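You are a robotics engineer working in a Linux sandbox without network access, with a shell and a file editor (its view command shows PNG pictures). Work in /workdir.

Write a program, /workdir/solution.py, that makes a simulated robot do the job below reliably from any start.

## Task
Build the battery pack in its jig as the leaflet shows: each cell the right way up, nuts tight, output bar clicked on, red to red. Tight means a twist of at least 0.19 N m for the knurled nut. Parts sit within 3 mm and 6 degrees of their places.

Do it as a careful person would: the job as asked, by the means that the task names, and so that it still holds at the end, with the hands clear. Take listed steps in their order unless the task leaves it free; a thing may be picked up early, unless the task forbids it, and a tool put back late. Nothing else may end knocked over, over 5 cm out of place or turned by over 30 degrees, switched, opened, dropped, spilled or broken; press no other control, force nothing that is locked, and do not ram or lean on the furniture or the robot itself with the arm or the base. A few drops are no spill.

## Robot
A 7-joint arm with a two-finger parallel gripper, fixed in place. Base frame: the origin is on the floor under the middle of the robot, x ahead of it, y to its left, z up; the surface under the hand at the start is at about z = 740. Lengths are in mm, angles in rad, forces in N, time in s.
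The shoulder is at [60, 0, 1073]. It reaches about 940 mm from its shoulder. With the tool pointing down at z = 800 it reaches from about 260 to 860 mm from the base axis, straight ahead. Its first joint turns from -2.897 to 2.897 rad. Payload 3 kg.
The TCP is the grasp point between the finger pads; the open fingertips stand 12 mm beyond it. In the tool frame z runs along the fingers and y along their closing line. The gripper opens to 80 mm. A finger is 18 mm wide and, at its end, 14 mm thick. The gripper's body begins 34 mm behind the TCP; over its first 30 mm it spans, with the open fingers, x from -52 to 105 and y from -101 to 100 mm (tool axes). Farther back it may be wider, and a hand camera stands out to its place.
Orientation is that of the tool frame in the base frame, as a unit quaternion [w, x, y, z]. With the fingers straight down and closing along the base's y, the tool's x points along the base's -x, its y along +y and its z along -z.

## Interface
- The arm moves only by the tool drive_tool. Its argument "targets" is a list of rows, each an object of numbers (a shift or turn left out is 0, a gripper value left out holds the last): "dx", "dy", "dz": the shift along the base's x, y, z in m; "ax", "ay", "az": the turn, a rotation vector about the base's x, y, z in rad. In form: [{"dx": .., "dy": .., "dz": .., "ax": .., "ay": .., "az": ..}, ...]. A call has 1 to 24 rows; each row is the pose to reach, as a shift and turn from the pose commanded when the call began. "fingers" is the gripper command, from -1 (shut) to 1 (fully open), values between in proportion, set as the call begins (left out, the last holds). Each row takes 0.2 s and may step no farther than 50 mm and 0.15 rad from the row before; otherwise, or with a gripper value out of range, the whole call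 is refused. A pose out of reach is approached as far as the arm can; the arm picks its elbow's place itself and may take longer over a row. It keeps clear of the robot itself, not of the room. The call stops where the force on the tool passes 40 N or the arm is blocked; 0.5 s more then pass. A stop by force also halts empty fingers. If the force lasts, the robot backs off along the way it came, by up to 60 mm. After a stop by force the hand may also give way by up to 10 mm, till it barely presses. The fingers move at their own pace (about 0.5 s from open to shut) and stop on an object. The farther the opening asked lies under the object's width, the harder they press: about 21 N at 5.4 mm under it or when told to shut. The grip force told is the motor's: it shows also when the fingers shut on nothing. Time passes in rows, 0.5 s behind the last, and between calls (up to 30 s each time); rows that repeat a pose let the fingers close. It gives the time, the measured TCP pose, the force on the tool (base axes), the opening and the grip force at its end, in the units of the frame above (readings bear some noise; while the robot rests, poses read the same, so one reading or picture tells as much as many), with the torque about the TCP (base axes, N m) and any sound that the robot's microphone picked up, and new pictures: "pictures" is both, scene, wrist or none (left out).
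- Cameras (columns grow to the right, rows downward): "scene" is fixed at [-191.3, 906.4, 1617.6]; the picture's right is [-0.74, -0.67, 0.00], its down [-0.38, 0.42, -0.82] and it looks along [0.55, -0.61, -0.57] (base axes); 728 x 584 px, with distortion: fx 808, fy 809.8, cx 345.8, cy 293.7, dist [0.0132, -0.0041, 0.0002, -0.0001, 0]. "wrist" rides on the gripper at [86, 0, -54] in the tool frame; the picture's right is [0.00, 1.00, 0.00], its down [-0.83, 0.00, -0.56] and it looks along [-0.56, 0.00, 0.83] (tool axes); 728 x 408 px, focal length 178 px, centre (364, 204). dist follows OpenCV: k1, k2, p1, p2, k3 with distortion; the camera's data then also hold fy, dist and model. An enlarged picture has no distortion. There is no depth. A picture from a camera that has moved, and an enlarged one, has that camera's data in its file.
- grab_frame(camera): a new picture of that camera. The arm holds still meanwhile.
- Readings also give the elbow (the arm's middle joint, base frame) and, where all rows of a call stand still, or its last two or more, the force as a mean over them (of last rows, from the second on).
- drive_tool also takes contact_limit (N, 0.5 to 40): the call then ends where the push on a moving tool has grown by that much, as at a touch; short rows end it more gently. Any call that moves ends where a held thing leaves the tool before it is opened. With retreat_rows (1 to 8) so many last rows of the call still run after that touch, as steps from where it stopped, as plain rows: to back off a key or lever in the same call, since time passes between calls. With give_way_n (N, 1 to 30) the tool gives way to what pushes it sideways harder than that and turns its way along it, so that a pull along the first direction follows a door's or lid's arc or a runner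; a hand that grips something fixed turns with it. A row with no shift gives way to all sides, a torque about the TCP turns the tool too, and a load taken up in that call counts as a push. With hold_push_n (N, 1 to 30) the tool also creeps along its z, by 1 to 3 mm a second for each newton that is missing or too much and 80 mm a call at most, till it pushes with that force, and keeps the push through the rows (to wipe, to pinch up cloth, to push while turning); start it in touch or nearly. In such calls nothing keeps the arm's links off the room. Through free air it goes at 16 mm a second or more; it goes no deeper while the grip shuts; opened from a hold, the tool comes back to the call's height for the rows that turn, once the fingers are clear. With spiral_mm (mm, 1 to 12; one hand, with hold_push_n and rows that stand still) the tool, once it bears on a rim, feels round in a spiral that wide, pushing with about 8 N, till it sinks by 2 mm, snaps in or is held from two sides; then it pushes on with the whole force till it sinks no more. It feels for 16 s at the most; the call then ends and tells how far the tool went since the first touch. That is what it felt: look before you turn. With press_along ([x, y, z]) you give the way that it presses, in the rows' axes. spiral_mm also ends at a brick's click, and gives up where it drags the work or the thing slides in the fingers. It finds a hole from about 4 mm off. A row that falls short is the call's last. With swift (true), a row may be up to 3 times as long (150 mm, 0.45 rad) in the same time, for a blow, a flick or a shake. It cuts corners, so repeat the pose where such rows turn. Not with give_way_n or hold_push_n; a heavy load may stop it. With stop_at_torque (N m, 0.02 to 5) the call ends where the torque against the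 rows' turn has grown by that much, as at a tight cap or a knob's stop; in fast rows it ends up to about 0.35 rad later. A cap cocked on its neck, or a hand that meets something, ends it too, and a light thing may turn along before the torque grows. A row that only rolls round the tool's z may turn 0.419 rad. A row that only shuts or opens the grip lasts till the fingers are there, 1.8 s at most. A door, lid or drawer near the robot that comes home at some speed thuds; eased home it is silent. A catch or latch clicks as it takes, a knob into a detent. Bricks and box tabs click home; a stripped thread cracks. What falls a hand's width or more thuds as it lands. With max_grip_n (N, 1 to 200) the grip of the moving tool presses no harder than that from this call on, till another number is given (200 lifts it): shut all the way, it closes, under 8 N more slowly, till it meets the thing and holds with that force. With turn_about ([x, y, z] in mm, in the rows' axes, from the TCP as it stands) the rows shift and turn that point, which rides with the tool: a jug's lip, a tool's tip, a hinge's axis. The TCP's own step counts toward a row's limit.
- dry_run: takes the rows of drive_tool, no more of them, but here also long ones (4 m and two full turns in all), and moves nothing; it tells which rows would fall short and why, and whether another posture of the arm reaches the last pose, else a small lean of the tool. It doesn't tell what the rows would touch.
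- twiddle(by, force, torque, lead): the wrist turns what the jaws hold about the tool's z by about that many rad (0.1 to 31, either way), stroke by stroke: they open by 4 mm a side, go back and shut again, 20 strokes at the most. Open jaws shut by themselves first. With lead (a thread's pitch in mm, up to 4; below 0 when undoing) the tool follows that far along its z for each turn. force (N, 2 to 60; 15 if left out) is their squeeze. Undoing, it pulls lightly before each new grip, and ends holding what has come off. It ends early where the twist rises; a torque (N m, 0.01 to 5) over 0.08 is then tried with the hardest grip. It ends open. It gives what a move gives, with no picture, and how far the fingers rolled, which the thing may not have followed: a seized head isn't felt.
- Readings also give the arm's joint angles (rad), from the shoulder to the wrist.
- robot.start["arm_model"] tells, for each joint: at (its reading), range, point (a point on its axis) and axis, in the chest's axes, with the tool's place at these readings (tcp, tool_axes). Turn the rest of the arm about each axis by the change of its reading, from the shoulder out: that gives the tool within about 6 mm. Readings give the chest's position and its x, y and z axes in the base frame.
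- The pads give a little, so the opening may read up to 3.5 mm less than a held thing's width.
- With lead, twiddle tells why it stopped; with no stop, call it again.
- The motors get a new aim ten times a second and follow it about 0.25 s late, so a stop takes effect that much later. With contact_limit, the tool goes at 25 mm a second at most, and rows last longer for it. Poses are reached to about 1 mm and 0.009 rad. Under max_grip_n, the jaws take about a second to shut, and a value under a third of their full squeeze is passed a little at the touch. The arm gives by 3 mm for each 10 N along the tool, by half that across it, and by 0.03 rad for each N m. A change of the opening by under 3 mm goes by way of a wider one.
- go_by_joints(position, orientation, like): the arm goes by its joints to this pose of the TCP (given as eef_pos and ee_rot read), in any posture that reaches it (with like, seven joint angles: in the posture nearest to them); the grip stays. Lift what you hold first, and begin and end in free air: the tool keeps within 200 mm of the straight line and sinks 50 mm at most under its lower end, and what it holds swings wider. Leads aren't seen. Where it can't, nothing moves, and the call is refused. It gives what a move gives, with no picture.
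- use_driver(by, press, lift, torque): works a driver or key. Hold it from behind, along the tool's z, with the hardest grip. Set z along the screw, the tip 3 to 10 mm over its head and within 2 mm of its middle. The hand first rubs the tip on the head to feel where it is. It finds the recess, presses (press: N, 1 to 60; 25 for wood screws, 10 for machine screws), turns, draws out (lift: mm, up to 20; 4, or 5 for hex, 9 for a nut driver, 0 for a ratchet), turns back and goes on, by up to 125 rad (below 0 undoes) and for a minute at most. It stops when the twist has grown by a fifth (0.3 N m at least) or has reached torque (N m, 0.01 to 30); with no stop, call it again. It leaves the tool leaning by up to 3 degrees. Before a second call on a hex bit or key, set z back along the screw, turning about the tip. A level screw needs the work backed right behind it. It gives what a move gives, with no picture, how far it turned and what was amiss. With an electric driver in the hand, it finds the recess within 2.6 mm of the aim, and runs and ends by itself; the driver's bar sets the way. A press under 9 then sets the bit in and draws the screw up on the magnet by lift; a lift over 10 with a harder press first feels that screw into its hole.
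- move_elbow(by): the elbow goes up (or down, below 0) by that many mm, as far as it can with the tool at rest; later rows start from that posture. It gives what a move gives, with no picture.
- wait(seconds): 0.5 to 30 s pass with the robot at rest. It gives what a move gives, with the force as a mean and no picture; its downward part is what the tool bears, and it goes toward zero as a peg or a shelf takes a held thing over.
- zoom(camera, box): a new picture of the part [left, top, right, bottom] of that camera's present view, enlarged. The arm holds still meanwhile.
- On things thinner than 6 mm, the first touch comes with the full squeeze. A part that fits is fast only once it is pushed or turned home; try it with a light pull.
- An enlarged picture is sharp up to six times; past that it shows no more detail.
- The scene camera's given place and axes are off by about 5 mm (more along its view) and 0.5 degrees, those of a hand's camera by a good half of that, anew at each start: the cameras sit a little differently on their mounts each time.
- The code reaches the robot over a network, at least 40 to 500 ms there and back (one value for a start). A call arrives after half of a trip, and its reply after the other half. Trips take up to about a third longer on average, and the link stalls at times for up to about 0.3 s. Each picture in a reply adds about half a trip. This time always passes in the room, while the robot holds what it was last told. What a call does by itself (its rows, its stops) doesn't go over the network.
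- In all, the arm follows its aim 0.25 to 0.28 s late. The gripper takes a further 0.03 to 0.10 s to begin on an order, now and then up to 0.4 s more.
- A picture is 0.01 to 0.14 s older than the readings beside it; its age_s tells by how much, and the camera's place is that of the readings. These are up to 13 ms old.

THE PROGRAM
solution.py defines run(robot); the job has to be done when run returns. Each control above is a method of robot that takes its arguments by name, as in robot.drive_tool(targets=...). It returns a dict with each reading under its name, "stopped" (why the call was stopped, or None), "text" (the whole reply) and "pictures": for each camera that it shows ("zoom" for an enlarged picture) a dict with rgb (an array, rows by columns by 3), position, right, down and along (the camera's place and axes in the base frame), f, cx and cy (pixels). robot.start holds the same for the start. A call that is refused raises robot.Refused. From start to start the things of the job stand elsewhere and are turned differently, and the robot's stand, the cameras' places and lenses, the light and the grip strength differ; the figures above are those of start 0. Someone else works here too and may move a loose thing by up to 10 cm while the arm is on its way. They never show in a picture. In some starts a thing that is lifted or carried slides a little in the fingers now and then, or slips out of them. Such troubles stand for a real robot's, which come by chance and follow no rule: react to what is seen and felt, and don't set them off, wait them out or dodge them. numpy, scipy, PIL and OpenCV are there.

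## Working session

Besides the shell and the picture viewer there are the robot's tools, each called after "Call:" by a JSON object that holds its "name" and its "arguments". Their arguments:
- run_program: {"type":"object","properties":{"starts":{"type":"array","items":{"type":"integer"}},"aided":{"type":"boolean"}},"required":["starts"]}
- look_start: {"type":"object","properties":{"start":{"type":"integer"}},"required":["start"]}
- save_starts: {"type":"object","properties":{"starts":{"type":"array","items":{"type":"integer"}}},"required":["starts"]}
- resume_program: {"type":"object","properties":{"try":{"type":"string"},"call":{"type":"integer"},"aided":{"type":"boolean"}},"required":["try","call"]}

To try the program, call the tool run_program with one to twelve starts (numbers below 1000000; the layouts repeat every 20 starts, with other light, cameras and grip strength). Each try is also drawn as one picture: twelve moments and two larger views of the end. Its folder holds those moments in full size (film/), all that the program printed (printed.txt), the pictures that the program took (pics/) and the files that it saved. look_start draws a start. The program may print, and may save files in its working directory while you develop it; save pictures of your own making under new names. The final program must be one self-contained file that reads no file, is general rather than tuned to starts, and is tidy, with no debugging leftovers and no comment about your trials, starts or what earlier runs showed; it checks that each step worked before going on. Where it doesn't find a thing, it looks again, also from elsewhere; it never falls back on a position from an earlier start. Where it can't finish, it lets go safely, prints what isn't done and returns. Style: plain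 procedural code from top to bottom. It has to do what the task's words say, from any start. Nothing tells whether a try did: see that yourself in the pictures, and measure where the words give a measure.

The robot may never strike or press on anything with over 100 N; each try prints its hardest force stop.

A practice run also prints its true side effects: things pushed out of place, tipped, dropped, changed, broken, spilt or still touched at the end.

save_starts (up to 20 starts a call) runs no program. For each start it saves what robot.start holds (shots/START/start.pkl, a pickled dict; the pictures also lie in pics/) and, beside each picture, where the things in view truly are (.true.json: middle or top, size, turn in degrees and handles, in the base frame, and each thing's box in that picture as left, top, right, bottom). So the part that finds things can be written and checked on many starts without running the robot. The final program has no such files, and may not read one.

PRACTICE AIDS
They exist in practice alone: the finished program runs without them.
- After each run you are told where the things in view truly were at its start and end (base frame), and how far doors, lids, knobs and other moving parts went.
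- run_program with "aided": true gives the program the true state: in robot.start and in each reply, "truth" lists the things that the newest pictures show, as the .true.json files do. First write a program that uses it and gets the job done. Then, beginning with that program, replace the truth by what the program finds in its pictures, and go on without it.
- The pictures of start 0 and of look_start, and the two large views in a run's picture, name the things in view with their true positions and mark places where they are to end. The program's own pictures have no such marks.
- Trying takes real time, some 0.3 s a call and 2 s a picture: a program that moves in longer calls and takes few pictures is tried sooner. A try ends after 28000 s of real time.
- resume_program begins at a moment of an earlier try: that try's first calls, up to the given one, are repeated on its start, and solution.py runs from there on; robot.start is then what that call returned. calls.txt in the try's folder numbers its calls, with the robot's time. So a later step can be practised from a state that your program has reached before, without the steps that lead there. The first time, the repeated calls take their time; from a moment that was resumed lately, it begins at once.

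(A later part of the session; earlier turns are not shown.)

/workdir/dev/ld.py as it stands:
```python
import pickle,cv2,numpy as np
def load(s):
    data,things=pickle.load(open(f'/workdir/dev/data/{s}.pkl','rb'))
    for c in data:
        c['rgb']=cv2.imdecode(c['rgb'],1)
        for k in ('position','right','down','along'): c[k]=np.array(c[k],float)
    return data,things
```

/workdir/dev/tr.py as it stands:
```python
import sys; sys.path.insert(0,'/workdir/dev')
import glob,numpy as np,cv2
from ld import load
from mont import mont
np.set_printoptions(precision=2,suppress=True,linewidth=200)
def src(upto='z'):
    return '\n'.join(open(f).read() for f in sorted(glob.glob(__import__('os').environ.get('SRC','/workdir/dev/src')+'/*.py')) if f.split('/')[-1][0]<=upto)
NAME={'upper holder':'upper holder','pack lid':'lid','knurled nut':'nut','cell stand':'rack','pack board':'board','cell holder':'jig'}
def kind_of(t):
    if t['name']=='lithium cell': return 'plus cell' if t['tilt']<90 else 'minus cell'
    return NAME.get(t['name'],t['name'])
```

Call:
{"name": "run_program", "arguments": {"starts": [40,43,45,47,48,51,54,56,58,59], "aided": true}}

```text
start 40: the program ran to its end; ended at 1231 s after 697 calls; force stops 0; side effects: none; picture: runs/028_start40/film.png
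truly, at the start (base frame, mm): lithium cell middle [608.0, 538.0, 775.0], turned 73.0 degrees; lithium cell middle [549.0, 345.0, 780.0], turned -89.0 degrees; lithium cell middle [492.0, 392.0, 780.0], turned -89.0 degrees; lithium cell middle [547.0, 439.0, 780.0], turned -89.0 degrees; lithium cell middle [493.0, 298.0, 780.0], turned -89.0 degrees; lithium cell middle [548.0, 392.0, 780.0], turned -89.0 degrees; lithium cell middle [493.0, 345.0, 780.0], turned -89.0 degrees; lithium cell middle [549.0, 298.0, 780.0], turned -89.0 degrees; upper holder middle [734.0, 342.0, 749.0], turned -79.0 degrees; red bus bar middle [465.0, -223.0, 753.0], turned -58.0 degrees; blue bus bar middle [460.0, -35.0, 753.0], turned -131.0 degrees; black bus bar middle [592.0, -176.0, 759.0], turned -81.0 degrees; pack lid middle [727.0, -155.0, 756.0], turned -81.0 degrees; knurled nut middle [666.0, -215.0, 753.0], turned -81.0 degrees; knurled nut middle [629.0, -308.0, 751.0], turned 20.0 degrees; output bar middle [650.0, -114.0, 760.0], turned -81.0 degrees
truly, at the end (base frame, mm): lithium cell middle [599.0, 80.0, 785.0], turned -101.0 degrees; lithium cell middle [599.0, 160.0, 785.0], turned -109.0 degrees; lithium cell middle [599.0, 106.0, 785.0], turned -112.0 degrees; lithium cell middle [599.0, 133.0, 785.0], turned -112.0 degrees; upper holder middle [620.0, 120.0, 815.0], turned -90.0 degrees; pack lid middle [620.0, 120.0, 829.0], turned -90.0 degrees; knurled nut middle [620.0, 38.0, 845.0], turned -75.0 degrees; knurled nut middle [620.0, 202.0, 845.0], turned 165.0 degrees; output bar middle [620.0, 120.0, 847.0], turned -90.0 degrees; cell holder middle [620.0, 120.0, 796.0], turned -90.0 degrees; cell stand middle [521.0, 368.0, 749.0], turned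 -89.0 degrees; leaflet middle [950.0, 144.0, 873.0], turned -92.0 degrees; pack board middle [655.0, -170.0, 747.0], turned -80.0 degrees
Trying again: the plus cell is not in the fingers.
Trying again: the upper holder is not in the fingers.
Trying again: the black bus bar is not in the fingers.
Trying again: the blue bus bar is not in the fingers.
Trying again: the lid is not in the fingers.
Trying again: the nut is not in the fingers.
Trying again: the nut is not where it was seen.
Trying again: the nut is not where it was seen.
Trying again: the output bar is not in the fingers.
The battery pack is built.
calls 697 pictures 184 clock 1231 real 1413 cpu 168 {'drive_tool': 826, 'go_by_joints': 13, 'zoom': 194}

start 43: the program ran to its end; ended at 1680 s after 877 calls; force stops 0; side effects: none; picture: runs/028_start43/film.png
truly, at the start (base frame, mm): lithium cell middle [642.0, 545.0, 780.0], turned -90.0 degrees; lithium cell middle [698.0, 451.0, 780.0], turned -90.0 degrees; lithium cell middle [642.0, 498.0, 780.0], turned -90.0 degrees; lithium cell middle [698.0, 545.0, 780.0], turned -90.0 degrees; lithium cell middle [569.0, 278.0, 775.0], turned 132.0 degrees; lithium cell middle [776.0, 443.0, 775.0], turned 124.0 degrees; lithium cell middle [642.0, 451.0, 780.0], turned -90.0 degrees; lithium cell middle [698.0, 404.0, 780.0], turned -90.0 degrees; upper holder middle [640.0, 660.0, 749.0], turned 18.0 degrees; red bus bar middle [624.0, -128.0, 759.0], turned 152.0 degrees; blue bus bar middle [652.0, 67.0, 759.0], turned -139.0 degrees; black bus bar middle [665.0, -34.0, 759.0], turned -93.0 degrees; pack lid middle [802.0, -42.0, 756.0], turned -93.0 degrees; knurled nut middle [729.0, -123.0, 753.0], turned 138.0 degrees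; knurled nut middle [735.0, -221.0, 747.0], turned -36.0 degrees; output bar middle [735.0, 15.0, 760.0], turned -93.0 degrees
truly, at the end (base frame, mm): upper holder middle [670.0, 219.0, 815.0], turned 90.0 degrees; pack lid middle [670.0, 219.0, 829.0], turned -90.0 degrees; knurled nut middle [670.0, 137.0, 845.0], turned 164.0 degrees; knurled nut middle [670.0, 301.0, 845.0], turned 11.0 degrees; output bar middle [670.0, 219.0, 847.0], turned -90.0 degrees; cell holder middle [670.0, 219.0, 796.0], turned -90.0 degrees; cell stand middle [670.0, 475.0, 749.0], turned -90.0 degrees; pack board middle [731.0, -43.0, 747.0], turned -93.0 degrees; leaflet middle [995.0, 323.0, 873.0], turned -95.0 degrees
Trying again: the plus cell is not in the fingers.
Trying again: the minus cell is not in the fingers.
Trying again: the minus cell is not in the fingers.
Trying again: the minus cell is not in the fingers.
Trying again: the minus cell is no longer where it was.
Trying again: the upper holder is not in the fingers.
Trying again: the black bus bar is not in the fingers.
Trying again: the arm did not get there: dropped.
Trying again: the red bus bar is not in the fingers.
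Trying again: the red bus bar is not in the fingers.
Trying again: the lid is not in the fingers.
Trying again: the nut is not in the fingers.
Trying again: the output bar is not in the fingers.
The battery pack is built.
calls 877 pictures 253 clock 1680 real 1886 cpu 222 {'drive_tool': 1068, 'go_by_joints': 18, 'zoom': 274}

start 45: the program ran to its end; ended at 1420 s after 786 calls; force stops 0; side effects: pack cell was dropped, not set down; pack cell was dropped, not set down; pack lid was dropped, not set down; pack holder was dropped, not set down; picture: runs/028_start45/film.png
truly, at the start (base frame, mm): lithium cell middle [466.0, 386.0, 775.0], turned -120.0 degrees; lithium cell middle [634.0, 346.0, 780.0], turned -90.0 degrees; lithium cell middle [578.0, 393.0, 780.0], turned -90.0 degrees; lithium cell middle [634.0, 440.0, 780.0], turned -90.0 degrees; lithium cell middle [445.0, 265.0, 775.0], turned -119.0 degrees; lithium cell middle [634.0, 393.0, 780.0], turned -90.0 degrees; lithium cell middle [578.0, 346.0, 780.0], turned -90.0 degrees; lithium cell middle [633.0, 299.0, 780.0], turned -90.0 degrees; upper holder middle [734.0, 383.0, 749.0], turned 73.0 degrees; red bus bar middle [548.0, -222.0, 757.0], turned 86.0 degrees; blue bus bar middle [608.0, -63.0, 759.0], turned 177.0 degrees; black bus bar middle [497.0, -135.0, 753.0], turned -44.0 degrees; pack lid middle [763.0, -159.0, 756.0], turned -97.0 degrees; knurled nut middle [687.0, -200.0, 753.0], turned -97.0 degrees; knurled nut middle [647.0, -249.0, 753.0], turned -100.0 degrees; output bar middle [695.0, -51.0, 760.0], turned -110.0 degrees
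truly, at the end (base frame, mm): upper holder middle [620.0, 120.0, 815.0], turned 90.0 degrees; pack lid middle [620.0, 121.0, 829.0], turned -90.0 degrees; knurled nut middle [620.0, 202.0, 845.0], turned -73.0 degrees; knurled nut middle [620.0, 38.0, 845.0], turned -77.0 degrees; output bar middle [620.0, 120.0, 847.0], turned -90.0 degrees; cell holder middle [620.0, 120.0, 796.0], turned -90.0 degrees; cell stand middle [606.0, 369.0, 749.0], turned -90.0 degrees; leaflet middle [955.0, 192.0, 873.0], turned -87.0 degrees; pack board middle [691.0, -156.0, 747.0], turned -97.0 degrees
Trying again: the plus cell is not in the fingers.
Trying again: the plus cell is not in the fingers.
Trying again: the plus cell is not in the fingers.
Trying again: the minus cell is not in the fingers.
Trying again: the minus cell is not in the fingers.
Trying again: the upper holder is not in the fingers.
Trying again: the black bus bar is not in the fingers.
Trying again: the blue bus bar is not in the fingers.
Trying again: the lid is not in the fingers.
Trying again: the arm did not get there: dropped.
Trying again: the nut is not in the fingers.
Trying again: the output bar is not in the fingers.
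The battery pack is built.
calls 786 pictures 219 clock 1420 real 1539 cpu 155 {'drive_tool': 951, 'go_by_joints': 14, 'zoom': 237}

start 47: the program ran to its end; ended at 2793 s after 1314 calls; force stops 0; side effects: none; picture: runs/028_start47/film.png
truly, at the start (base frame, mm): lithium cell middle [522.0, 514.0, 775.0], turned 174.0 degrees; lithium cell middle [648.0, 402.0, 780.0], turned -90.0 degrees; lithium cell middle [592.0, 449.0, 780.0], turned -90.0 degrees; lithium cell middle [648.0, 496.0, 780.0], turned -90.0 degrees; lithium cell middle [494.0, 206.0, 775.0], turned -101.0 degrees; lithium cell middle [648.0, 449.0, 780.0], turned -90.0 degrees; lithium cell middle [592.0, 402.0, 780.0], turned -90.0 degrees; lithium cell middle [648.0, 355.0, 780.0], turned -90.0 degrees; upper holder middle [791.0, 405.0, 749.0], turned -115.0 degrees; red bus bar middle [608.0, -180.0, 759.0], turned -166.0 degrees; blue bus bar middle [512.0, 2.0, 757.0], turned 109.0 degrees; black bus bar middle [543.0, -107.0, 759.0], turned -114.0 degrees; pack lid middle [716.0, -77.0, 756.0], turned -87.0 degrees; knurled nut middle [649.0, -130.0, 753.0], turned -87.0 degrees; knurled nut middle [698.0, -275.0, 747.0], turned 38.0 degrees; output bar middle [644.0, -28.0, 760.0], turned -87.0 degrees
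truly, at the end (base frame, mm): lithium cell middle [873.0, 332.0, 751.0], turned -154.0 degrees; upper holder middle [620.0, 170.0, 815.0], turned -90.0 degrees; pack lid middle [620.0, 169.0, 829.0], turned -90.0 degrees; knurled nut middle [620.0, 251.0, 839.0], turned 32.0 degrees; knurled nut middle [620.0, 88.0, 845.0], turned 75.0 degrees; output bar middle [620.0, 170.0, 847.0], turned -90.0 degrees; cell holder middle [620.0, 170.0, 796.0], turned -90.0 degrees; leaflet middle [906.0, 44.0, 873.0], turned -99.0 degrees; cell stand middle [620.0, 425.0, 749.0], turned -90.0 degrees; pack board middle [647.0, -85.0, 747.0], turned -87.0 degrees
Trying again: the plus cell is not in the fingers.
Trying again: the hand cannot get at the plus cell.
Trying again: the hand cannot get at the plus cell.
Trying again: the hand cannot get at the plus cell.
Trying again: the hand cannot get at the plus cell.
Trying again: the hand cannot get at the plus cell.
Trying again: the hand cannot get at the plus cell.
Trying again: the hand cannot get at the plus cell.
Trying again: the plus cell is not in the fingers.
Trying again: the hand cannot get at the minus cell.
Trying again: the hand cannot get at the minus cell.
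Trying again: the hand cannot get at the minus cell.
Trying again: the hand cannot get at the minus cell.
Trying again: the hand cannot get at the minus cell.
Trying again: the hand cannot get at the minus cell.
Trying again: the hand cannot get at the minus cell.
Trying again: the hand cannot get at the minus cell.
Trying again: the hand cannot get at the minus cell.
Trying again: the hand cannot get at the minus cell.
Trying again: the hand cannot get at the minus cell.
Trying again: the hand cannot get at the minus cell.
Trying again: the hand cannot get at the minus cell.
Trying again: the hand cannot get at the minus cell.
Trying again: the hand cannot get at the minus cell.
Trying again: the hand cannot get at the minus cell.
GAVE UP the minus cell could not be put in
Trying again: the blue bus bar is no longer where it was.
Trying again: the red bus bar is not in the fingers.
Trying again: the lid is not in the fingers.
Trying again: the nut is not in the fingers.
Trying again: the nut is not where it was seen.
Trying again: the nut is not where it was seen.
Trying again: the nut is not in the fingers.
Trying again: the output bar is not in the fingers.
The battery pack is built.
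calls 1314 pictures 436 clock 2793 real 3086 cpu 722 {'drive_tool': 1425, 'go_by_joints': 32, 'zoom': 433}

start 48: the program ran to its end; ended at 4439 s after 1665 calls; force stops 0; side effects: pack cell on the floor; picture: runs/028_start48/film.png
truly, at the start (base frame, mm): lithium cell middle [522.0, 285.0, 775.0], turned 2.0 degrees; lithium cell middle [710.0, 321.0, 780.0], turned -90.0 degrees; lithium cell middle [654.0, 368.0, 780.0], turned -90.0 degrees; lithium cell middle [710.0, 415.0, 780.0], turned -90.0 degrees; lithium cell middle [576.0, 208.0, 775.0], turned 12.0 degrees; lithium cell middle [710.0, 368.0, 780.0], turned -90.0 degrees; lithium cell middle [654.0, 321.0, 780.0], turned -90.0 degrees; lithium cell middle [710.0, 274.0, 780.0], turned -90.0 degrees; upper holder middle [795.0, 300.0, 749.0], turned -90.0 degrees; red bus bar middle [650.0, -331.0, 758.0], turned 135.0 degrees; blue bus bar middle [655.0, -98.0, 759.0], turned 10.0 degrees; black bus bar middle [636.0, -188.0, 759.0], turned 116.0 degrees; pack lid middle [793.0, -193.0, 756.0], turned -91.0 degrees; knurled nut middle [711.0, -230.0, 753.0], turned 88.0 degrees; knurled nut middle [813.0, -358.0, 747.0], turned -40.0 degrees; output bar middle [724.0, -138.0, 760.0], turned -91.0 degrees
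truly, at the end (base frame, mm): lithium cell middle [578.0, 314.0, 751.0], turned -75.0 degrees; upper holder middle [670.0, 70.0, 815.0], turned -90.0 degrees; pack lid middle [670.0, 70.0, 829.0], turned -90.0 degrees; knurled nut middle [670.0, -12.0, 845.0], turned 144.0 degrees; knurled nut middle [670.0, 152.0, 845.0], turned -16.0 degrees; output bar middle [670.0, 70.0, 847.0], turned -90.0 degrees; cell holder middle [670.0, 70.0, 796.0], turned -90.0 degrees; leaflet middle [983.0, 140.0, 873.0], turned -84.0 degrees; pack board middle [721.0, -189.0, 747.0], turned -91.0 degrees; cell stand middle [682.0, 345.0, 749.0], turned -90.0 degrees

Trying again: the minus cell is not in the fingers.
Trying again: the arm did not get there: stopped in row 1: the held thing left the tool; the commanded pose is now the measured one.
Trying again: the minus cell is not in the fingers.
Trying again: the arm did not get there: stopped in row 1: the held thing left the tool; the commanded pose is now the measured one.
Trying again: the minus cell is not where it was seen.
Trying again: the minus cell is not where it was seen.
Trying again: the minus cell is not where it was seen.
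Trying again: the minus cell is not where it was seen.
Trying again: the minus cell is not where it was seen.
Trying again: the minus cell is not where it was seen.
Trying again: the minus cell is not in the fingers.
Trying again: no minus cell is to be seen.
Trying again: no minus cell is to be seen.
Trying again: the minus cell is not where it was seen.
Trying again: the minus cell is not where it was seen.
Trying again: the minus cell is not where it was seen.
Trying again: the minus cell is not where it was seen.
Trying again: the minus cell is not where it was seen.
Trying again: no minus cell is to be seen.
Trying again: the minus cell is not where it was seen.
Trying again: the minus cell is not where it was seen.
Trying again: the minus cell is not where it was seen.
Trying again: the minus cell is not where it was seen.
Trying again: the minus cell is not where it was seen.
Trying again: the minus cell is not where it was seen.
Trying again: the minus cell is not where it was seen.
Trying again: the minus cell is not where it was seen.
GAVE UP the minus cell could not be put in
Trying again: the upper holder is no longer where it was.
Trying again: the hand cannot get at the upper holder.
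Trying again: the upper holder is not in the fingers.
Trying again: the black bus bar is not in the fingers.
Trying again: the red bus bar is not in the fingers.
Trying again: the nut is not in the fingers.
Trying again: the nut is not in the fingers.
Trying again: something is in the way at the nut.
Trying again: the nut is not where it was seen.
Trying again: the nut is not where it was seen.
Trying again: the output bar is not in the fingers.
Trying again: the hand cannot get at the output bar.
Trying again: the hand cannot get at the output bar.
Trying again: the output bar is no longer where it was.
The battery pack is built.
calls 1665 pictures 632 clock 4439 real 5872 cpu 2450 {'drive_tool': 2065, 'go_by_joints': 59, 'zoom': 649}

start 51: the program ran to its end; ended at 2585 s after 1271 calls; force stops 0; side effects: none; picture: runs/028_start51/film.png
truly, at the start (base frame, mm): lithium cell middle [461.0, 415.0, 775.0], turned 67.0 degrees; lithium cell middle [638.0, 424.0, 780.0], turned -88.0 degrees; lithium cell middle [580.0, 469.0, 780.0], turned -88.0 degrees; lithium cell middle [634.0, 518.0, 780.0], turned -88.0 degrees; lithium cell middle [521.0, 277.0, 775.0], turned 89.0 degrees; lithium cell middle [636.0, 471.0, 780.0], turned -88.0 degrees; lithium cell middle [582.0, 422.0, 780.0], turned -88.0 degrees; lithium cell middle [640.0, 377.0, 780.0], turned -88.0 degrees; upper holder middle [802.0, 480.0, 749.0], turned -8.0 degrees; red bus bar middle [486.0, -210.0, 759.0], turned -38.0 degrees; blue bus bar middle [443.0, -4.0, 757.0], turned 7.0 degrees; black bus bar middle [507.0, -87.0, 759.0], turned -114.0 degrees; pack lid middle [641.0, -126.0, 756.0], turned -91.0 degrees; knurled nut middle [570.0, -175.0,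 753.0], turned -91.0 degrees; knurled nut middle [565.0, -261.0, 751.0], turned 70.0 degrees; output bar middle [752.0, 87.0, 755.0], turned 20.0 degrees
truly, at the end (base frame, mm): upper holder middle [619.0, 169.0, 815.0], turned -90.0 degrees; red bus bar middle [620.0, 209.0, 833.0], turned 90.0 degrees; blue bus bar middle [619.0, 169.0, 833.0], turned 90.0 degrees; black bus bar middle [619.0, 128.0, 833.0], turned -90.0 degrees; pack lid middle [620.0, 169.0, 829.0], turned -90.0 degrees; knurled nut middle [620.0, 88.0, 845.0], turned -57.0 degrees; knurled nut middle [562.0, 331.0, 753.0], turned -81.0 degrees; output bar middle [731.0, 208.0, 753.0], turned -89.0 degrees; leaflet middle [953.0, 148.0, 873.0], turned -91.0 degrees; cell holder middle [620.0, 170.0, 796.0], turned -90.0 degrees; cell stand middle [609.0, 446.0, 749.0], turned -87.0 degrees
Trying again: the plus cell is not in the fingers.
Trying again: the plus cell is no longer where it was.
Trying again: the plus cell is not in the fingers.
Trying again: the minus cell is not in the fingers.
Trying again: the blue bus bar is not in the fingers.
Trying again: the red bus bar is not in the fingers.
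Trying again: the lid is not in the fingers.
Trying again: the nut is not in the fingers.
Trying again: the nut is not where it was seen.
Trying again: the output bar is not in the fingers.
Trying again: the output bar is not in the fingers.
Trying again: the output bar is not in the fingers.
Trying again: the hand cannot get at the output bar.
Trying again: the output bar is not in the fingers.
Trying again: the output bar is not in the fingers.
Trying again: the hand cannot get at the output bar.
Trying again: the output bar is not in the fingers.
Trying again: the output bar is not in the fingers.
Trying again: the hand cannot get at the output bar.
Trying again: the hand cannot get at the output bar.
Trying again: the hand cannot get at the output bar.
Trying again: the hand cannot get at the output bar.
Trying again: the output bar is not in the fingers.
Trying again: the hand cannot get at the output bar.
Trying again: the hand cannot get at the output bar.
GAVE UP the output bar could not be put in
The battery pack is built.
calls 1271 pictures 389 clock 2585 real 2765 cpu 479 {'drive_tool': 1444, 'go_by_joints': 27, 'zoom': 406}

start 54: the program ran to its end; ended at 3549 s after 1359 calls; force stops 0; side effects: pack cell is still touched; picture: runs/028_start54/film.png
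truly, at the start (base frame, mm): lithium cell middle [383.0, 363.0, 775.0], turned 99.0 degrees; lithium cell middle [588.0, 275.0, 780.0], turned -94.0 degrees; lithium cell middle [535.0, 326.0, 780.0], turned -94.0 degrees; lithium cell middle [595.0, 369.0, 780.0], turned -94.0 degrees; lithium cell middle [438.0, 214.0, 775.0], turned 122.0 degrees; lithium cell middle [591.0, 322.0, 780.0], turned -94.0 degrees; lithium cell middle [532.0, 279.0, 780.0], turned -94.0 degrees; lithium cell middle [584.0, 228.0, 780.0], turned -94.0 degrees; upper holder middle [702.0, 279.0, 749.0], turned 108.0 degrees; red bus bar middle [341.0, -248.0, 753.0], turned 88.0 degrees; blue bus bar middle [416.0, -103.0, 753.0], turned 136.0 degrees; black bus bar middle [528.0, -166.0, 759.0], turned -7.0 degrees; pack lid middle [699.0, -187.0, 756.0], turned -88.0 degrees; knurled nut middle [631.0, -239.0, 753.0], turned -88.0 degrees; knurled nut middle [675.0, -395.0, 747.0], turned 34.0 degrees; output bar middle [593.0, -94.0, 760.0], turned -4.0 degrees
truly, at the end (base frame, mm): lithium cell middle [170.0, 77.0, 724.0], turned 0.0 degrees; lithium cell middle [611.0, 185.0, 756.0], turned -6.0 degrees; upper holder middle [570.0, 70.0, 815.0], turned 90.0 degrees; pack lid middle [570.0, 70.0, 830.0], turned -90.0 degrees; knurled nut middle [570.0, -12.0, 845.0], turned -146.0 degrees; knurled nut middle [570.0, 152.0, 839.0], turned -99.0 degrees; output bar middle [570.0, 70.0, 847.0], turned -90.0 degrees; cell holder middle [570.0, 70.0, 796.0], turned -90.0 degrees; cell stand middle [561.0, 301.0, 749.0], turned -95.0 degrees; leaflet middle [892.0, 34.0, 873.0], turned -93.0 degrees; pack board middle [630.0, -197.0, 747.0], turned -88.0 degrees
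Trying again: the plus cell is not in the fingers.
Trying again: the plus cell is not where it was seen.
Trying again: no plus cell is to be seen.
Trying again: the plus cell is not where it was seen.
Trying again: no plus cell is to be seen.
Trying again: the plus cell is not where it was seen.
Trying again: no plus cell is to be seen.
Trying again: no plus cell is to be seen.
Trying again: the plus cell is not where it was seen.
Trying again: no plus cell is to be seen.
Trying again: no plus cell is to be seen.
Trying again: no plus cell is to be seen.
Trying again: no plus cell is to be seen.
Trying again: no plus cell is to be seen.
Trying again: no plus cell is to be seen.
Trying again: no plus cell is to be seen.
Trying again: no plus cell is to be seen.
Trying again: no plus cell is to be seen.
GAVE UP the plus cell could not be put in
Trying again: the minus cell is not in the fingers.
Trying again: the minus cell is not in the fingers.
Trying again: the minus cell is not where it was seen.
Trying again: no minus cell is to be seen.
Trying again: the minus cell is not where it was seen.
Trying again: the minus cell is not where it was seen.
Trying again: no minus cell is to be seen.
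Trying again: no minus cell is to be seen.
Trying again: the minus cell is not where it was seen.
Trying again: the minus cell is not where it was seen.
Trying again: no minus cell is to be seen.
Trying again: the minus cell is not where it was seen.
Trying again: the minus cell is not where it was seen.
Trying again: no minus cell is to be seen.
Trying again: the minus cell is not where it was seen.
Trying again: the minus cell is not where it was seen.
Trying again: the minus cell is not where it was seen.
Trying again: the minus cell is not where it was seen.
GAVE UP the minus cell could not be put in
Trying again: the upper holder is not in the fingers.
Trying again: the black bus bar is not in the fingers.
Trying again: the blue bus bar is not in the fingers.
Trying again: the red bus bar is not in the fingers.
Trying again: the red bus bar is not where it was seen.
Trying again: the nut is not in the fingers.
Trying again: the nut is not in the fingers.
Trying again: the output bar is not in the fingers.
Trying again: the output bar is not in the fingers.
The battery pack is built.
calls 1359 pictures 496 clock 3549 real 5401 cpu 2259 {'drive_tool': 1922, 'go_by_joints': 55, 'zoom': 507}

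start 56: the program ran to its end; ended at 1927 s after 848 calls; force stops 0; side effects: none; picture: runs/028_start56/film.png
truly, at the start (base frame, mm): lithium cell middle [518.0, 564.0, 775.0], turned -112.0 degrees; lithium cell middle [576.0, 349.0, 780.0], turned -83.0 degrees; lithium cell middle [514.0, 389.0, 780.0], turned -83.0 degrees; lithium cell middle [564.0, 442.0, 780.0], turned -83.0 degrees; lithium cell middle [416.0, 226.0, 775.0], turned -139.0 degrees; lithium cell middle [570.0, 396.0, 780.0], turned -83.0 degrees; lithium cell middle [520.0, 342.0, 780.0], turned -83.0 degrees; lithium cell middle [582.0, 303.0, 780.0], turned -83.0 degrees; upper holder middle [711.0, 271.0, 749.0], turned -69.0 degrees; red bus bar middle [488.0, -275.0, 758.0], turned 108.0 degrees; blue bus bar middle [476.0, -86.0, 758.0], turned -162.0 degrees; black bus bar middle [537.0, -154.0, 759.0], turned -86.0 degrees; pack lid middle [674.0, -145.0, 756.0], turned -86.0 degrees; knurled nut middle [572.0, -206.0, 753.0], turned 137.0 degrees; knurled nut middle [602.0, -364.0, 747.0], turned 32.0 degrees; output bar middle [600.0, -97.0, 760.0], turned -86.0 degrees
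truly, at the end (base frame, mm): lithium cell middle [591.0, 80.0, 785.0], turned -49.0 degrees; lithium cell middle [549.0, 161.0, 785.0], turned -156.0 degrees; lithium cell middle [549.0, 107.0, 785.0], turned -99.0 degrees; lithium cell middle [549.0, 134.0, 785.0], turned -92.0 degrees; lithium cell middle [549.0, 79.0, 785.0], turned -79.0 degrees; upper holder middle [570.0, 120.0, 815.0], turned -90.0 degrees; red bus bar middle [517.0, -319.0, 752.0], turned -52.0 degrees; pack lid middle [570.0, 120.0, 829.0], turned -90.0 degrees; knurled nut middle [569.0, 38.0, 845.0], turned 158.0 degrees; knurled nut middle [570.0, 202.0, 845.0], turned 82.0 degrees; output bar middle [570.0, 120.0, 847.0], turned -90.0 degrees; cell holder middle [570.0, 120.0, 796.0], turned -90.0 degrees; cell stand middle [545.0, 369.0, 749.0], turned -83.0 degrees; leaflet middle [899.0, 112.0, 873.0], turned -89.0 degrees; pack board middle [604.0, -155.0, 747.0], turned -86.0 degrees
Trying again: the plus cell is not in the fingers.
Trying again: the plus cell is not in the fingers.
Trying again: the plus cell is not in the fingers.
Trying again: the minus cell is not in the fingers.
Trying again: the black bus bar is not in the fingers.
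Trying again: the red bus bar is not in the fingers.
Trying again: no red bus bar is to be seen.
Trying again: no red bus bar is to be seen.
Trying again: no red bus bar is to be seen.
Trying again: the red bus bar is not where it was seen.
Trying again: no red bus bar is to be seen.
Trying again: no red bus bar is to be seen.
Trying again: no red bus bar is to be seen.
Trying again: no red bus bar is to be seen.
Trying again: no red bus bar is to be seen.
Trying again: no red bus bar is to be seen.
Trying again: no red bus bar is to be seen.
Trying again: no red bus bar is to be seen.
Trying again: no red bus bar is to be seen.
Trying again: no red bus bar is to be seen.
Trying again: no red bus bar is to be seen.
GAVE UP the red bus bar could not be put in
Trying again: the lid is not in the fingers.
Trying again: the nut is not in the fingers.
The battery pack is built.
calls 848 pictures 279 clock 1927 real 2287 cpu 438 {'drive_tool': 1128, 'go_by_joints': 32, 'zoom': 318}

start 58: the program ran to its end; ended at 1275 s after 669 calls; force stops 0; side effects: none; picture: runs/028_start58/film.png
truly, at the start (base frame, mm): lithium cell middle [726.0, 400.0, 775.0], turned -98.0 degrees; lithium cell middle [661.0, 234.0, 780.0], turned -105.0 degrees; lithium cell middle [619.0, 294.0, 780.0], turned -105.0 degrees; lithium cell middle [686.0, 325.0, 780.0], turned -105.0 degrees; lithium cell middle [473.0, 48.0, 775.0], turned -77.0 degrees; lithium cell middle [674.0, 279.0, 780.0], turned -105.0 degrees; lithium cell middle [607.0, 248.0, 780.0], turned -105.0 degrees; lithium cell middle [649.0, 188.0, 780.0], turned -105.0 degrees; upper holder middle [745.0, 29.0, 749.0], turned 82.0 degrees; red bus bar middle [520.0, -412.0, 753.0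], turned -25.0 degrees; blue bus bar middle [513.0, -115.0, 757.0], turned -34.0 degrees; black bus bar middle [582.0, -235.0, 759.0], turned -91.0 degrees; pack lid middle [719.0, -237.0, 756.0], turned -91.0 degrees; knurled nut middle [616.0, -305.0, 753.0], turned 55.0 degrees; knurled nut middle [719.0, -438.0, 747.0], turned 8.0 degrees; output bar middle [649.0, -183.0, 760.0], turned -91.0 degrees
truly, at the end (base frame, mm): lithium cell middle [600.0, -20.0, 785.0], turned -101.0 degrees; lithium cell middle [599.0, 6.0, 785.0], turned -114.0 degrees; lithium cell middle [599.0, 34.0, 785.0], turned -98.0 degrees; upper holder middle [620.0, 20.0, 815.0], turned 90.0 degrees; pack lid middle [620.0, 20.0, 829.0], turned -90.0 degrees; knurled nut middle [620.0, -62.0, 845.0], turned 83.0 degrees; knurled nut middle [620.0, 102.0, 845.0], turned 57.0 degrees; output bar middle [620.0, 20.0, 847.0], turned -90.0 degrees; cell holder middle [620.0, 20.0, 796.0], turned -90.0 degrees; cell stand middle [640.0, 264.0, 749.0], turned -105.0 degrees; pack board middle [649.0, -241.0, 747.0], turned -91.0 degrees; leaflet middle [951.0, 122.0, 873.0], turned -88.0 degrees
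Trying again: the plus cell is not in the fingers.
Trying again: the plus cell is no longer where it was.
Trying again: the minus cell is not in the fingers.
Trying again: the blue bus bar is not in the fingers.
Trying again: the lid is not in the fingers.
Trying again: the nut is not in the fingers.
Trying again: the nut is not in the fingers.
The battery pack is built.
calls 669 pictures 175 clock 1275 real 1290 cpu 114 {'drive_tool': 812, 'go_by_joints': 10, 'zoom': 206}

start 59: the program ran to its end; ended at 1960 s after 869 calls; force stops 0; side effects: none; picture: runs/028_start59/film.png
truly, at the start (base frame, mm): lithium cell middle [399.0, 324.0, 775.0], turned -91.0 degrees; lithium cell middle [714.0, 284.0, 775.0], turned 62.0 degrees; lithium cell middle [592.0, 348.0, 780.0], turned -90.0 degrees; lithium cell middle [648.0, 395.0, 780.0], turned -90.0 degrees; lithium cell middle [519.0, 191.0, 775.0], turned 136.0 degrees; lithium cell middle [648.0, 348.0, 780.0], turned -90.0 degrees; lithium cell middle [592.0, 301.0, 780.0], turned -90.0 degrees; lithium cell middle [648.0, 254.0, 780.0], turned -90.0 degrees; upper holder middle [734.0, 156.0, 749.0], turned -94.0 degrees; red bus bar middle [533.0, -386.0, 753.0], turned -9.0 degrees; blue bus bar middle [443.0, -13.0, 753.0], turned -119.0 degrees; black bus bar middle [473.0, -135.0, 753.0], turned -92.0 degrees; pack lid middle [757.0, -190.0, 756.0], turned -89.0 degrees; knurled nut middle [679.0, -256.0, 753.0], turned 103.0 degrees; knurled nut middle [674.0, -372.0, 747.0], turned -14.0 degrees; output bar middle [671.0, -119.0, 760.0], turned -111.0 degrees
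truly, at the end (base frame, mm): lithium cell middle [599.0, 111.0, 785.0], turned -120.0 degrees; lithium cell middle [598.0, 57.0, 785.0], turned -106.0 degrees; lithium cell middle [599.0, 84.0, 785.0], turned -75.0 degrees; lithium cell middle [599.0, 30.0, 785.0], turned -79.0 degrees; upper holder middle [620.0, 70.0, 815.0], turned -90.0 degrees; red bus bar middle [620.0, 110.0, 833.0], turned 90.0 degrees; blue bus bar middle [619.0, 70.0, 833.0], turned -90.0 degrees; black bus bar middle [620.0, 30.0, 833.0], turned -90.0 degrees; pack lid middle [620.0, 70.0, 829.0], turned -90.0 degrees; knurled nut middle [619.0, -12.0, 845.0], turned 120.0 degrees; knurled nut middle [620.0, 152.0, 845.0], turned 33.0 degrees; output bar middle [689.0, 42.0, 754.0], turned -92.0 degrees; cell holder middle [620.0, 70.0, 796.0], turned -90.0 degrees; cell stand middle [620.0, 325.0, 749.0], turned -90.0 degrees; pack board middle [687.0, -196.0, 747.0], turned -89.0 degrees
Trying again: the plus cell is not in the fingers.
Trying again: the plus cell is not in the fingers.
Trying again: the minus cell is not in the fingers.
Trying again: the minus cell is not in the fingers.
Trying again: the upper holder is not in the fingers.
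Trying again: the arm did not get there: dropped.
Trying again: the blue bus bar is not in the fingers.
Trying again: the lid is not in the fingers.
Trying again: the nut is not in the fingers.
Trying again: the output bar is not in the fingers.
Trying again: no output bar is to be seen.
Trying again: no output bar is to be seen.
Trying again: no output bar is to be seen.
Trying again: no output bar is to be seen.
Trying again: no output bar is to be seen.
Trying again: no output bar is to be seen.
Trying again: no output bar is to be seen.
Trying again: no output bar is to be seen.
Trying again: no output bar is to be seen.
Trying again: no output bar is to be seen.
Trying again: no output bar is to be seen.
Trying again: no output bar is to be seen.
Trying again: no output bar is to be seen.
Trying again: no output bar is to be seen.
Trying again: no output bar is to be seen.
GAVE UP the output bar could not be put in
The battery pack is built.
calls 869 pictures 294 clock 1960 real 1989 cpu 302 {'drive_tool': 1004, 'go_by_joints': 30, 'zoom': 354}
```

```bash
cd /workdir; cat dev/rv.py | head -n 60; L=runs/028_start51/log.txt; grep -n "install nut" $L; sed -n '/install nut (82/,/install output/p' $L | grep -vE "    \. |  fit|settled" | sed -E 's/; (rack|leaflet)[^;]*//g' | cut -c1-330
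```

```text
import sys,pickle,json,glob; sys.path.insert(0,'/workdir/dev')
from tr import *
from ld import load as ldata
exec(src('h'))
def rundir(r): return glob.glob(f'/workdir/runs/{r}')[0] if '_' in r else glob.glob(f'/workdir/runs/{r}_*')[0]
def fits(r): return pickle.load(open(rundir(r)+'/fits.pkl','rb'))
def picture(r,n):
    z=[int(l.split()[0]) for l in open(rundir(r)+'/calls.txt') if l.strip().endswith('zoom')]
    f=sorted(glob.glob(f'{rundir(r)}/pics/*_zoom.png'),key=lambda f:int(f.split('/')[-1].split('_')[0]))
    if len(f)!=len(z): k=sorted({v['n'] for F in fits(r) for v in F['views']}); z=k if len(k)==len(f) else list(k)
    f=f[z.index(n)]; c=json.load(open(f[:-3]+'json')); c['rgb']=cv2.imread(f)[...,::-1].copy(); return c
def views_of(r,F):
    V=[]
    for v in F['views']:
        c=picture(r,v['n']); w=make_view(c,v['pose'],v['gain']); w['rgb']=c['rgb']; w['n']=v['n']
        w['hand']=v.get('hand',(np.eye(4),[])); V.append(w)
    return V
def rig_of(F):
    return SimpleNamespace(things=[dict(kind=k,pose=p,fixed=False) for k,p in F['things'] if k in SHAPES],tool=F['tool'],gap=F['gap'],table=740.,failed=[],held=None)
def overlay(v,kind,pose,size=400,pad=14,bright=1.0):
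    scale=float(np.clip(size/(np.ptp(pixels(v,mapped(pose,SHAPES[kind]['corners'])),axis=0).max()+2*pad),0.8,5))
    im=cv2.resize(np.clip(v['rgb'][...,::-1]*bright,0,255).astype(np.uint8),None,fx=scale,fy=scale,interpolation=cv2.INTER_CUBIC)
    P=edges_seen(kind,mapped(inverse(pose),v['pose'][:3,3]))[:,:3]
    U=(pixels(v,mapped(pose,P))+0.5)*scale-0.5
    for u in U: cv2.circle(im,tuple((u*16).astype(int)),22,(255,0,255),-1,cv2.LINE_AA,4)
    lo=np.maximum(U.min(0)-pad*scale,0).astype(int); hi=(U.max(0)+pad*scale).astype(int)
    im=im[lo[1]:hi[1],lo[0]:hi[0]]; k=size/max(im.shape[:2])
    return cv2.resize(im,None,fx=k,fy=k,interpolation=cv2.INTER_AREA)
def best(r,who,kind=None,n=None):
    G={}
    for F in fits(r):
        key=tuple(v['n'] for v in F['views'])
        if F['who']==who and (kind is None or kind in F['kind']) and (n is None or n in key):
            key=(key,F['kind'],id(F) if who=='survey' else 0)
            if key not in G or F['agree']>G[key]['agree']: G[key]=F
    return list(G.values())
if __name__=='__main__':
    ims=[];lab=[]
    for spec in sys.argv[4:]:
        r,who,n=spec.split(':')
        for F in best(r,who,*((None,int(n)) if n.isdigit() else (n,))):
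            for v in views_of(r,F):
                ims.append(overlay(v,F['kind'],F['pose'],float(sys.argv[3]))); lab.append(f"{v['n']} {F['agree']:.2f}")
    mont(ims,sys.argv[1],int(sys.argv[2]),1.0,labels=lab)
1841:[707 1461s] install nut (-82, 0, 94.7)
1911:[741 1520s] install nut (82, 0, 94.7)
[741 1520s] install nut (82, 0, 94.7)
[745 1529s] pin_down nut
[745 1529s] pin_down -> (np.True_, '[ 565.2 -256.9  746.1] tilt 38.5 yaw -85.5 err [ 0.1 -0.5  1. ] true tilt 38 yaw 70.0') (0.1s)
[745 1529s]   seated False [ -55.  -508.3  -89. ]
[745 1529s] plan_grasp nut
[745 1529s] plan_grasp -> at [ 0. -0. 15.] pitch 0 open 36.8 [ 565.  -266.2  757.9] twist -63 lean 38 (0.4s)
[745 1529s] pick nut (array([[-1.,  0.,  0.,  0.],
       [-0.,  1., -0., -0.],
       [-0.,  0., -1., 15.],
       [ 0.,  0.,  0.,  1.]]), 36.8, 24.8)
[754 1546s] plan_place 33
[754 1546s] plan_place -> [620.1 251.2 850.7] twist 51 lean 0 (0.6s)
[754 1546s] insert 11 8 5.5
[755 1551s] DROP nut [584. -96. 901.] from jig [ -36. -265.  161.]
[758 1555s] !! insert the nut is not in the fingers
[758 1555s] recover 1 nut
[762 1564s] pin_down nut
[762 1564s] pin_down -> (np.False_, '[621.2 248.5 833.7] tilt 64.4 yaw 83.5 err [  0.2 167.2  -8.1] true tilt 0 yaw -57.0') (4.4s)
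[762 1564s] unwind
[776 1587s] survey
[776 1587s] survey -> leaflet [860.3 147.8 740.4] tilt 0.0 yaw -1.4 ; output bar [751.7  86.  740.3] tilt 0.2 yaw -160.1 err [-0.4 -1.  -0.2] true tilt 0 yaw 20.0; nut [587.4 -36.  746.2] tilt 0.1 yaw 10.3 err [-0.6 -2.  -5.3] true tilt 90 yaw 177.0 (8.1s)
[780 1597s] pin_down nut
[780 1597s] pin_down -> (np.True_, '[588.  -26.  759.9] tilt 90.0 yaw -3.3 err [-0.5  0.5  0.9] true tilt 90 yaw 177.0') (2.9s)
[780 1597s]   seated False [ -32.2 -277.5  -75.2]
[780 1597s] plan_grasp nut
[780 1597s] plan_grasp -> at [-5.17  0.   11.38] pitch 70 open 36.8 [587.3 -37.4 765.1] twist 91 lean 20 (0.2s)
[780 1597s] pick nut (array([[ 0.34, -0.  ,  0.94, -5.17],
       [-0.  , -1.  , -0.  ,  0.  ],
       [ 0.94, -0.  , -0.34, 11.38],
       [ 0.  ,  0.  ,  0.  ,  1.  ]]), 36.8, 24.8)
[787 1613s] plan_place 33
[787 1613s] plan_place -> None (0.0s)
[787 1613s] put_down
[788 1615s] look_in_hand
[789 1615s] look_in_hand -> (np.True_, array([-8.31, -0.27,  8.39]), 71) (1.4s)
[789 1615s] plan_put_down
[789 1615s] plan_place 62
[789 1615s] plan_place -> [ 398.8 -217.6  773. ] twist 33 lean 61 (2.0s)
[789 1615s] plan_put_down -> [ 395.5 -217.9  761.7] tilt 10.0 yaw -180.0 err [-193.8 -183.9 -125. ] true tilt 90 yaw 177.0 (2.9s)
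[791 1624s] look_in_hand
[792 1624s] look_in_hand -> (np.True_, array([-9.09, -0.11,  8.22]), 71) (1.2s)
[801 1642s] pin_down nut
[801 1642s] pin_down -> (np.False_, '[ 414.7 -213.   773.5] tilt 96.9 yaw 172.7 err [-18.2  -0.4  25.6] true tilt 180 yaw 130.0') (1.4s)
[801 1642s] recover 3 nut
[805 1652s] pin_down nut
[805 1652s] pin_down -> (np.False_, '[628.2 265.5 842. ] tilt 93.3 yaw 152.0 err [  3.  171.3  -3.4] true tilt 0 yaw -57.0') (4.5s)
[805 1652s] unwind
[819 1674s] survey
[819 1674s] survey -> leaflet [861.2 151.6 740.4] tilt 0.0 yaw -0.9 ; output bar [751.8  85.9 740.1] tilt 0.1 yaw -160.1 err [-0.2 -1.1 -0.4] true tilt 0 yaw 20.0; nut [ 432.1 -220.3  737.7] tilt 0.1 yaw -6.3 err [ 0.1 -0.3 -1.8] true tilt 180 yaw 130.0 (8.4s)
[823 1685s] pin_down nut
[823 1685s] pin_down -> (np.True_, '[ 431.9 -220.4  737.4] tilt 0.0 yaw -7.7 err [-0.1 -0.4 -2.1] true tilt 180 yaw 130.0') (3.0s)
[823 1685s]   seated False [-188.3 -471.9  -97.7]
[823 1685s] plan_grasp nut
[823 1685s] plan_grasp -> at [ 0.  0. 18.] pitch 0 open 36.8 [ 431.9 -220.4  755.4] twist 45 lean 0 (0.5s)
[823 1685s] pick nut (array([[-0.71, -0.71,  0.  ,  0.  ],
       [-0.71,  0.71,  0.  ,  0.  ],
       [-0.  ,  0.  , -1.  , 18.  ],
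       [ 0.  ,  0.  ,  0.  ,  1.  ]]), 36.8, 24.8)
[830 1699s] plan_place 33
[830 1699s] plan_place -> [620.2 251.7 853.6] twist 51 lean 0 (0.0s)
[830 1699s] insert 11 8 5.5
[831 1704s] look_in_hand
[832 1704s] look_in_hand -> (np.True_, array([ 0.64, -0.4 , 18.06]), 0) (1.2s)
[841 1717s]   height -5.64 off [-0.39 -0.18]
[841 1717s]   height -5.64 off [-0.39 -0.18]
[843 1720s] look_back nut
[846 1723s] look_back -> True (2.7s)
[846 1723s]   seated True [-0.4 -0.  -5.3]
[846 1723s] fasten -82 2
[846 1723s] fasten 82 1
[846 1723s] install output bar (0, 0, 92)
```

```bash
cd /workdir; export OMP_NUM_THREADS=1; grep -H "pin_down ->" runs/028_*/log.txt | grep "true tilt 180" | while read l; do f=${l%%:*}; echo "${f:5:11} ${l#*:}" | cut -c1-150; done | grep -v "np.False_" | head -n 40; grep -B12 "\[823 1685s\] pin_down ->" runs/028_start51/log.txt | cut -c1-170 | head -n 5; python3 dev/rv.py /tmp/a.png 4 260 028_start51:pin_down:823 028_start51:look_in_hand:832 028_start51:look_back:846
```

```text
028_start40 [156 294s] pin_down -> (np.True_, '[492.2 344.8 745.2] tilt 0.0 yaw -4.3 err [-0.8 -0.2  0.5] true tilt 180 yaw -89.0') (0.1s)
028_start40 [178 333s] pin_down -> (np.True_, '[548.7 298.3 745.1] tilt 0.0 yaw -25.7 err [-0.3  0.3  0.4] true tilt 180 yaw -89.0') (0.2s)
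028_start40 [211 388s] pin_down -> (np.True_, '[491.5 391.6 745.4] tilt 0.0 yaw -0.3 err [-0.5 -0.4  0.7] true tilt 180 yaw -89.0') (0.2s)
028_start40 [234 429s] pin_down -> (np.True_, '[547.  439.1 745.4] tilt 0.0 yaw 3.5 err [-1.   0.1  0.7] true tilt 180 yaw -89.0') (0.2s)
028_start43 [144 279s] pin_down -> (np.True_, '[642.4 450.8 745.4] tilt 0.0 yaw -7.3 err [ 0.4 -0.2  0.7] true tilt 180 yaw -90.0') (0.3s)
028_start43 [163 313s] pin_down -> (np.True_, '[649.8 232.8 749.5] tilt 0.0 yaw 96.2 err [ 0.8 -0.2 -0.2] true tilt 180 yaw -101.0') (0.3s)
028_start43 [181 348s] pin_down -> (np.True_, '[649.7 232.7 749.9] tilt 0.0 yaw 99.8 err [ 0.7 -0.3  0.2] true tilt 180 yaw -101.0') (0.2s)
028_start43 [185 355s] pin_down -> (np.True_, '[698.4 403.9 744.9] tilt 0.0 yaw 13.3 err [ 0.4 -0.2  0.2] true tilt 180 yaw -90.0') (0.3s)
028_start43 [218 423s] pin_down -> (np.True_, '[642.3 497.9 745.6] tilt 0.0 yaw 43.5 err [ 0.3 -0.1  0.9] true tilt 180 yaw -90.0') (0.1s)
028_start43 [360 736s] pin_down -> (np.True_, '[438.7 466.1 740. ] tilt 0.0 yaw 148.1 err [-0.3  0.1  0.3] true tilt 180 yaw -172.0') (0.2s)
028_start43 [383 778s] pin_down -> (np.True_, '[698.6 545.  744.8] tilt 0.0 yaw 7.2 err [0.6 0.  0.1] true tilt 180 yaw -90.0') (0.9s)
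028_start43 [403 813s] pin_down -> (np.True_, '[512.3 501.5 739.9] tilt 0.6 yaw 60.9 err [ 0.9 -0.4  0.2] true tilt 180 yaw -70.0') (0.3s)
028_start45 [266 537s] pin_down -> (np.True_, '[577.6 345.6 745. ] tilt 0.0 yaw 10.0 err [-0.4 -0.4  0.3] true tilt 180 yaw -90.0') (0.4s)
028_start45 [300 598s] pin_down -> (np.True_, '[577.5 345.1 745.1] tilt 0.0 yaw 7.0 err [ 0.5 -0.9  0.4] true tilt 180 yaw -91.0') (0.4s)
028_start45 [321 637s] pin_down -> (np.True_, '[633.5 298.6 744.6] tilt 0.0 yaw -6.3 err [ 0.5 -0.4 -0.1] true tilt 180 yaw -90.0') (0.2s)
028_start45 [348 680s] pin_down -> (np.True_, '[577.7 392.7 745.1] tilt 0.0 yaw 16.4 err [-0.3 -0.3  0.4] true tilt 180 yaw -90.0') (0.2s)
028_start45 [374 725s] pin_down -> (np.True_, '[633.8 439.4 745. ] tilt 0.0 yaw 14.4 err [-0.3 -0.6  0.3] true tilt 180 yaw -90.0') (0.1s)
028_start45 [392 756s] pin_down -> (np.True_, '[641.2  79.6 749.7] tilt 0.0 yaw 103.0 err [ 0.3 -0.4  0. ] true tilt 180 yaw -112.0') (0.1s)
028_start45 [410 788s] pin_down -> (np.True_, '[641.3  79.5 749.8] tilt 0.0 yaw 115.1 err [ 0.3 -0.5  0.1] true tilt 180 yaw -112.0') (0.4s)
028_start47 [311 724s] pin_down -> (np.True_, '[647.7 495.3 815.1] tilt 179.7 yaw 47.3 err [-0.5 -0.6  0.2] true tilt 180 yaw -90.0') (3.5s)
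028_start47 [451 1015s] pin_down -> (np.True_, '[591.4 401.2 744.8] tilt 0.0 yaw 28.9 err [-0.6 -0.8  0.1] true tilt 180 yaw -90.0') (0.3s)
028_start47 [483 1072s] pin_down -> (np.True_, '[647.5 354.3 745.1] tilt 0.0 yaw 23.4 err [-0.5 -0.7  0.4] true tilt 180 yaw -90.0') (0.1s)
028_start47 [511 1122s] pin_down -> (np.True_, '[591.6 448.4 745. ] tilt 0.0 yaw 12.4 err [-0.4 -0.6  0.3] true tilt 180 yaw -90.0') (0.1s)
028_start47 [1165 2476s] pin_down -> (False, '[819.5 126.1 751.3] tilt 74.3 yaw -89.5 err [180.6  16.2 -85.6] true tilt 180 yaw -37.0') (1.3s)
028_start47 [1209 2595s] pin_down -> (np.True_, '[646.1 109.1 828.8] tilt 0.0 yaw -16.3 err [ 0.1  0.1 -2.7] true tilt 180 yaw -37.0') (2.4s)
028_start47 [1227 2636s] pin_down -> (np.True_, '[619.7 251.3 829. ] tilt 0.0 yaw 93.5 err [-0.3 -0.7 -2.5] true tilt 180 yaw 32.0') (2.2s)
028_start47 [1245 2672s] pin_down -> (np.True_, '[619.8 251.2 828.9] tilt 0.0 yaw 88.9 err [-0.2 -0.8 -2.6] true tilt 180 yaw 32.0') (2.2s)
028_start48 [471 1303s] pin_down -> (np.True_, '[653.7 320.8 745.2] tilt 0.0 yaw -8.5 err [-0.3 -0.2  0.5] true tilt 180 yaw -90.0') (0.1s)
028_start48 [492 1344s] pin_down -> (np.True_, '[653.6 367.8 745.3] tilt 0.0 yaw -19.0 err [-0.4 -0.2  0.6] true tilt 180 yaw -90.0') (0.1s)
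028_start48 [521 1425s] pin_down -> (np.True_, '[652.9 367.5 745.2] tilt 0.0 yaw 1.3 err [-0.1 -0.5  0.5] true tilt 180 yaw -92.0') (0.1s)
028_start48 [620 1700s] pin_down -> (False, '[640.3  59.8 759.1] tilt 20.2 yaw 91.0 err [ -5.4 -11.5   7.2] true tilt 180 yaw -88.0') (1.7s)
028_start48 [686 1892s] pin_down -> (np.True_, '[709.7 274.  745.1] tilt 0.0 yaw -22.5 err [-0.4 -0.   0.4] true tilt 180 yaw -90.0') (0.1s)
028_start48 [719 1978s] pin_down -> (np.True_, '[708.9 274.3 745.4] tilt 0.0 yaw 38.5 err [-0.1 -0.7  0.7] true tilt 180 yaw -89.0') (0.1s)
028_start48 [739 2017s] pin_down -> (np.True_, '[708.8 414.9 745.3] tilt 0.0 yaw 16.4 err [-0.2 -0.1  0.6] true tilt 180 yaw -90.0') (0.1s)
028_start48 [799 2177s] pin_down -> (False, '[647.7  82.8 752. ] tilt 0.3 yaw 3.9 err [-1.2 -0.3  2.3] true tilt 180 yaw -88.0') (1.3s)
028_start48 [821 2240s] pin_down -> (False, '[644.9  85.2 752.9] tilt 2.2 yaw -80.9 err [-2.9  1.4  3.2] true tilt 180 yaw -88.0') (1.2s)
028_start48 [865 2367s] pin_down -> (False, '[647.9  83.6 751.6] tilt 0.0 yaw -2.1 err [-1.1  0.6  1.9] true tilt 180 yaw -88.0') (1.2s)
028_start48 [887 2431s] pin_down -> (False, '[647.9  82.4 752. ] tilt 0.0 yaw -92.4 err [-1.1 -0.6  2.3] true tilt 180 yaw -88.0') (1.2s)
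028_start48 [927 2551s] pin_down -> (False, '[649.5  85.5 752.5] tilt 2.4 yaw -3.4 err [-0.6  1.5  2.8] true tilt 180 yaw -88.0') (1.2s)
028_start48 [993 2739s] pin_down -> (False, '[648.   83.9 752.4] tilt 0.4 yaw -4.3 err [-1.2  0.8  2.7] true tilt 180 yaw -88.0') (1.2s)
[823 1685s]   fit pin_down [821, 823] nut 0.41 moved [-0.2 -0.4 -0.1] [-8.3 -6.  -1.8] [ 439.2 -225.6  746.5] tilt 97.8 yaw 65.7 err [ 1.2 -1.3 -1.5] true tilt 180 yaw 13
[823 1685s]   fit pin_down [821, 823] nut 0.43 moved [-0.5 -1.2 -4.6] [-5.6 -6.6 -5.3] [ 439.2 -225.3  747.5] tilt 97.0 yaw 73.7 err [ 1.  -1.2 -0.5] true tilt 180 yaw 13
[823 1685s]   fit pin_down [821, 823] nut 0.28 moved [ 0.6 -1.3 -2.6] [ 2.1  0.5 -7.6] [ 441.3 -223.2  749.3] tilt 88.7 yaw 53.6 err [ 2.2 -0.7  2.4] true tilt 180 yaw 13
[823 1685s]   fit pin_down [821, 823] nut 0.40 moved [ 1.2  1.  -2. ] [-3.4  1.3  5.5] [ 442.9 -219.8  746. ] tilt 89.0 yaw -67.9 err [ 3.4 -0.2 -0.8] true tilt 180 yaw 1
[823 1685s]   fit pin_down [821, 823] nut 0.41 moved [ 1.3  0.9 -4.3] [ 1.8  1.  -0.8] [ 443.1 -218.8  745.1] tilt 88.6 yaw -73.4 err [ 3.8 -0.4 -1.8] true tilt 180 yaw 1
```

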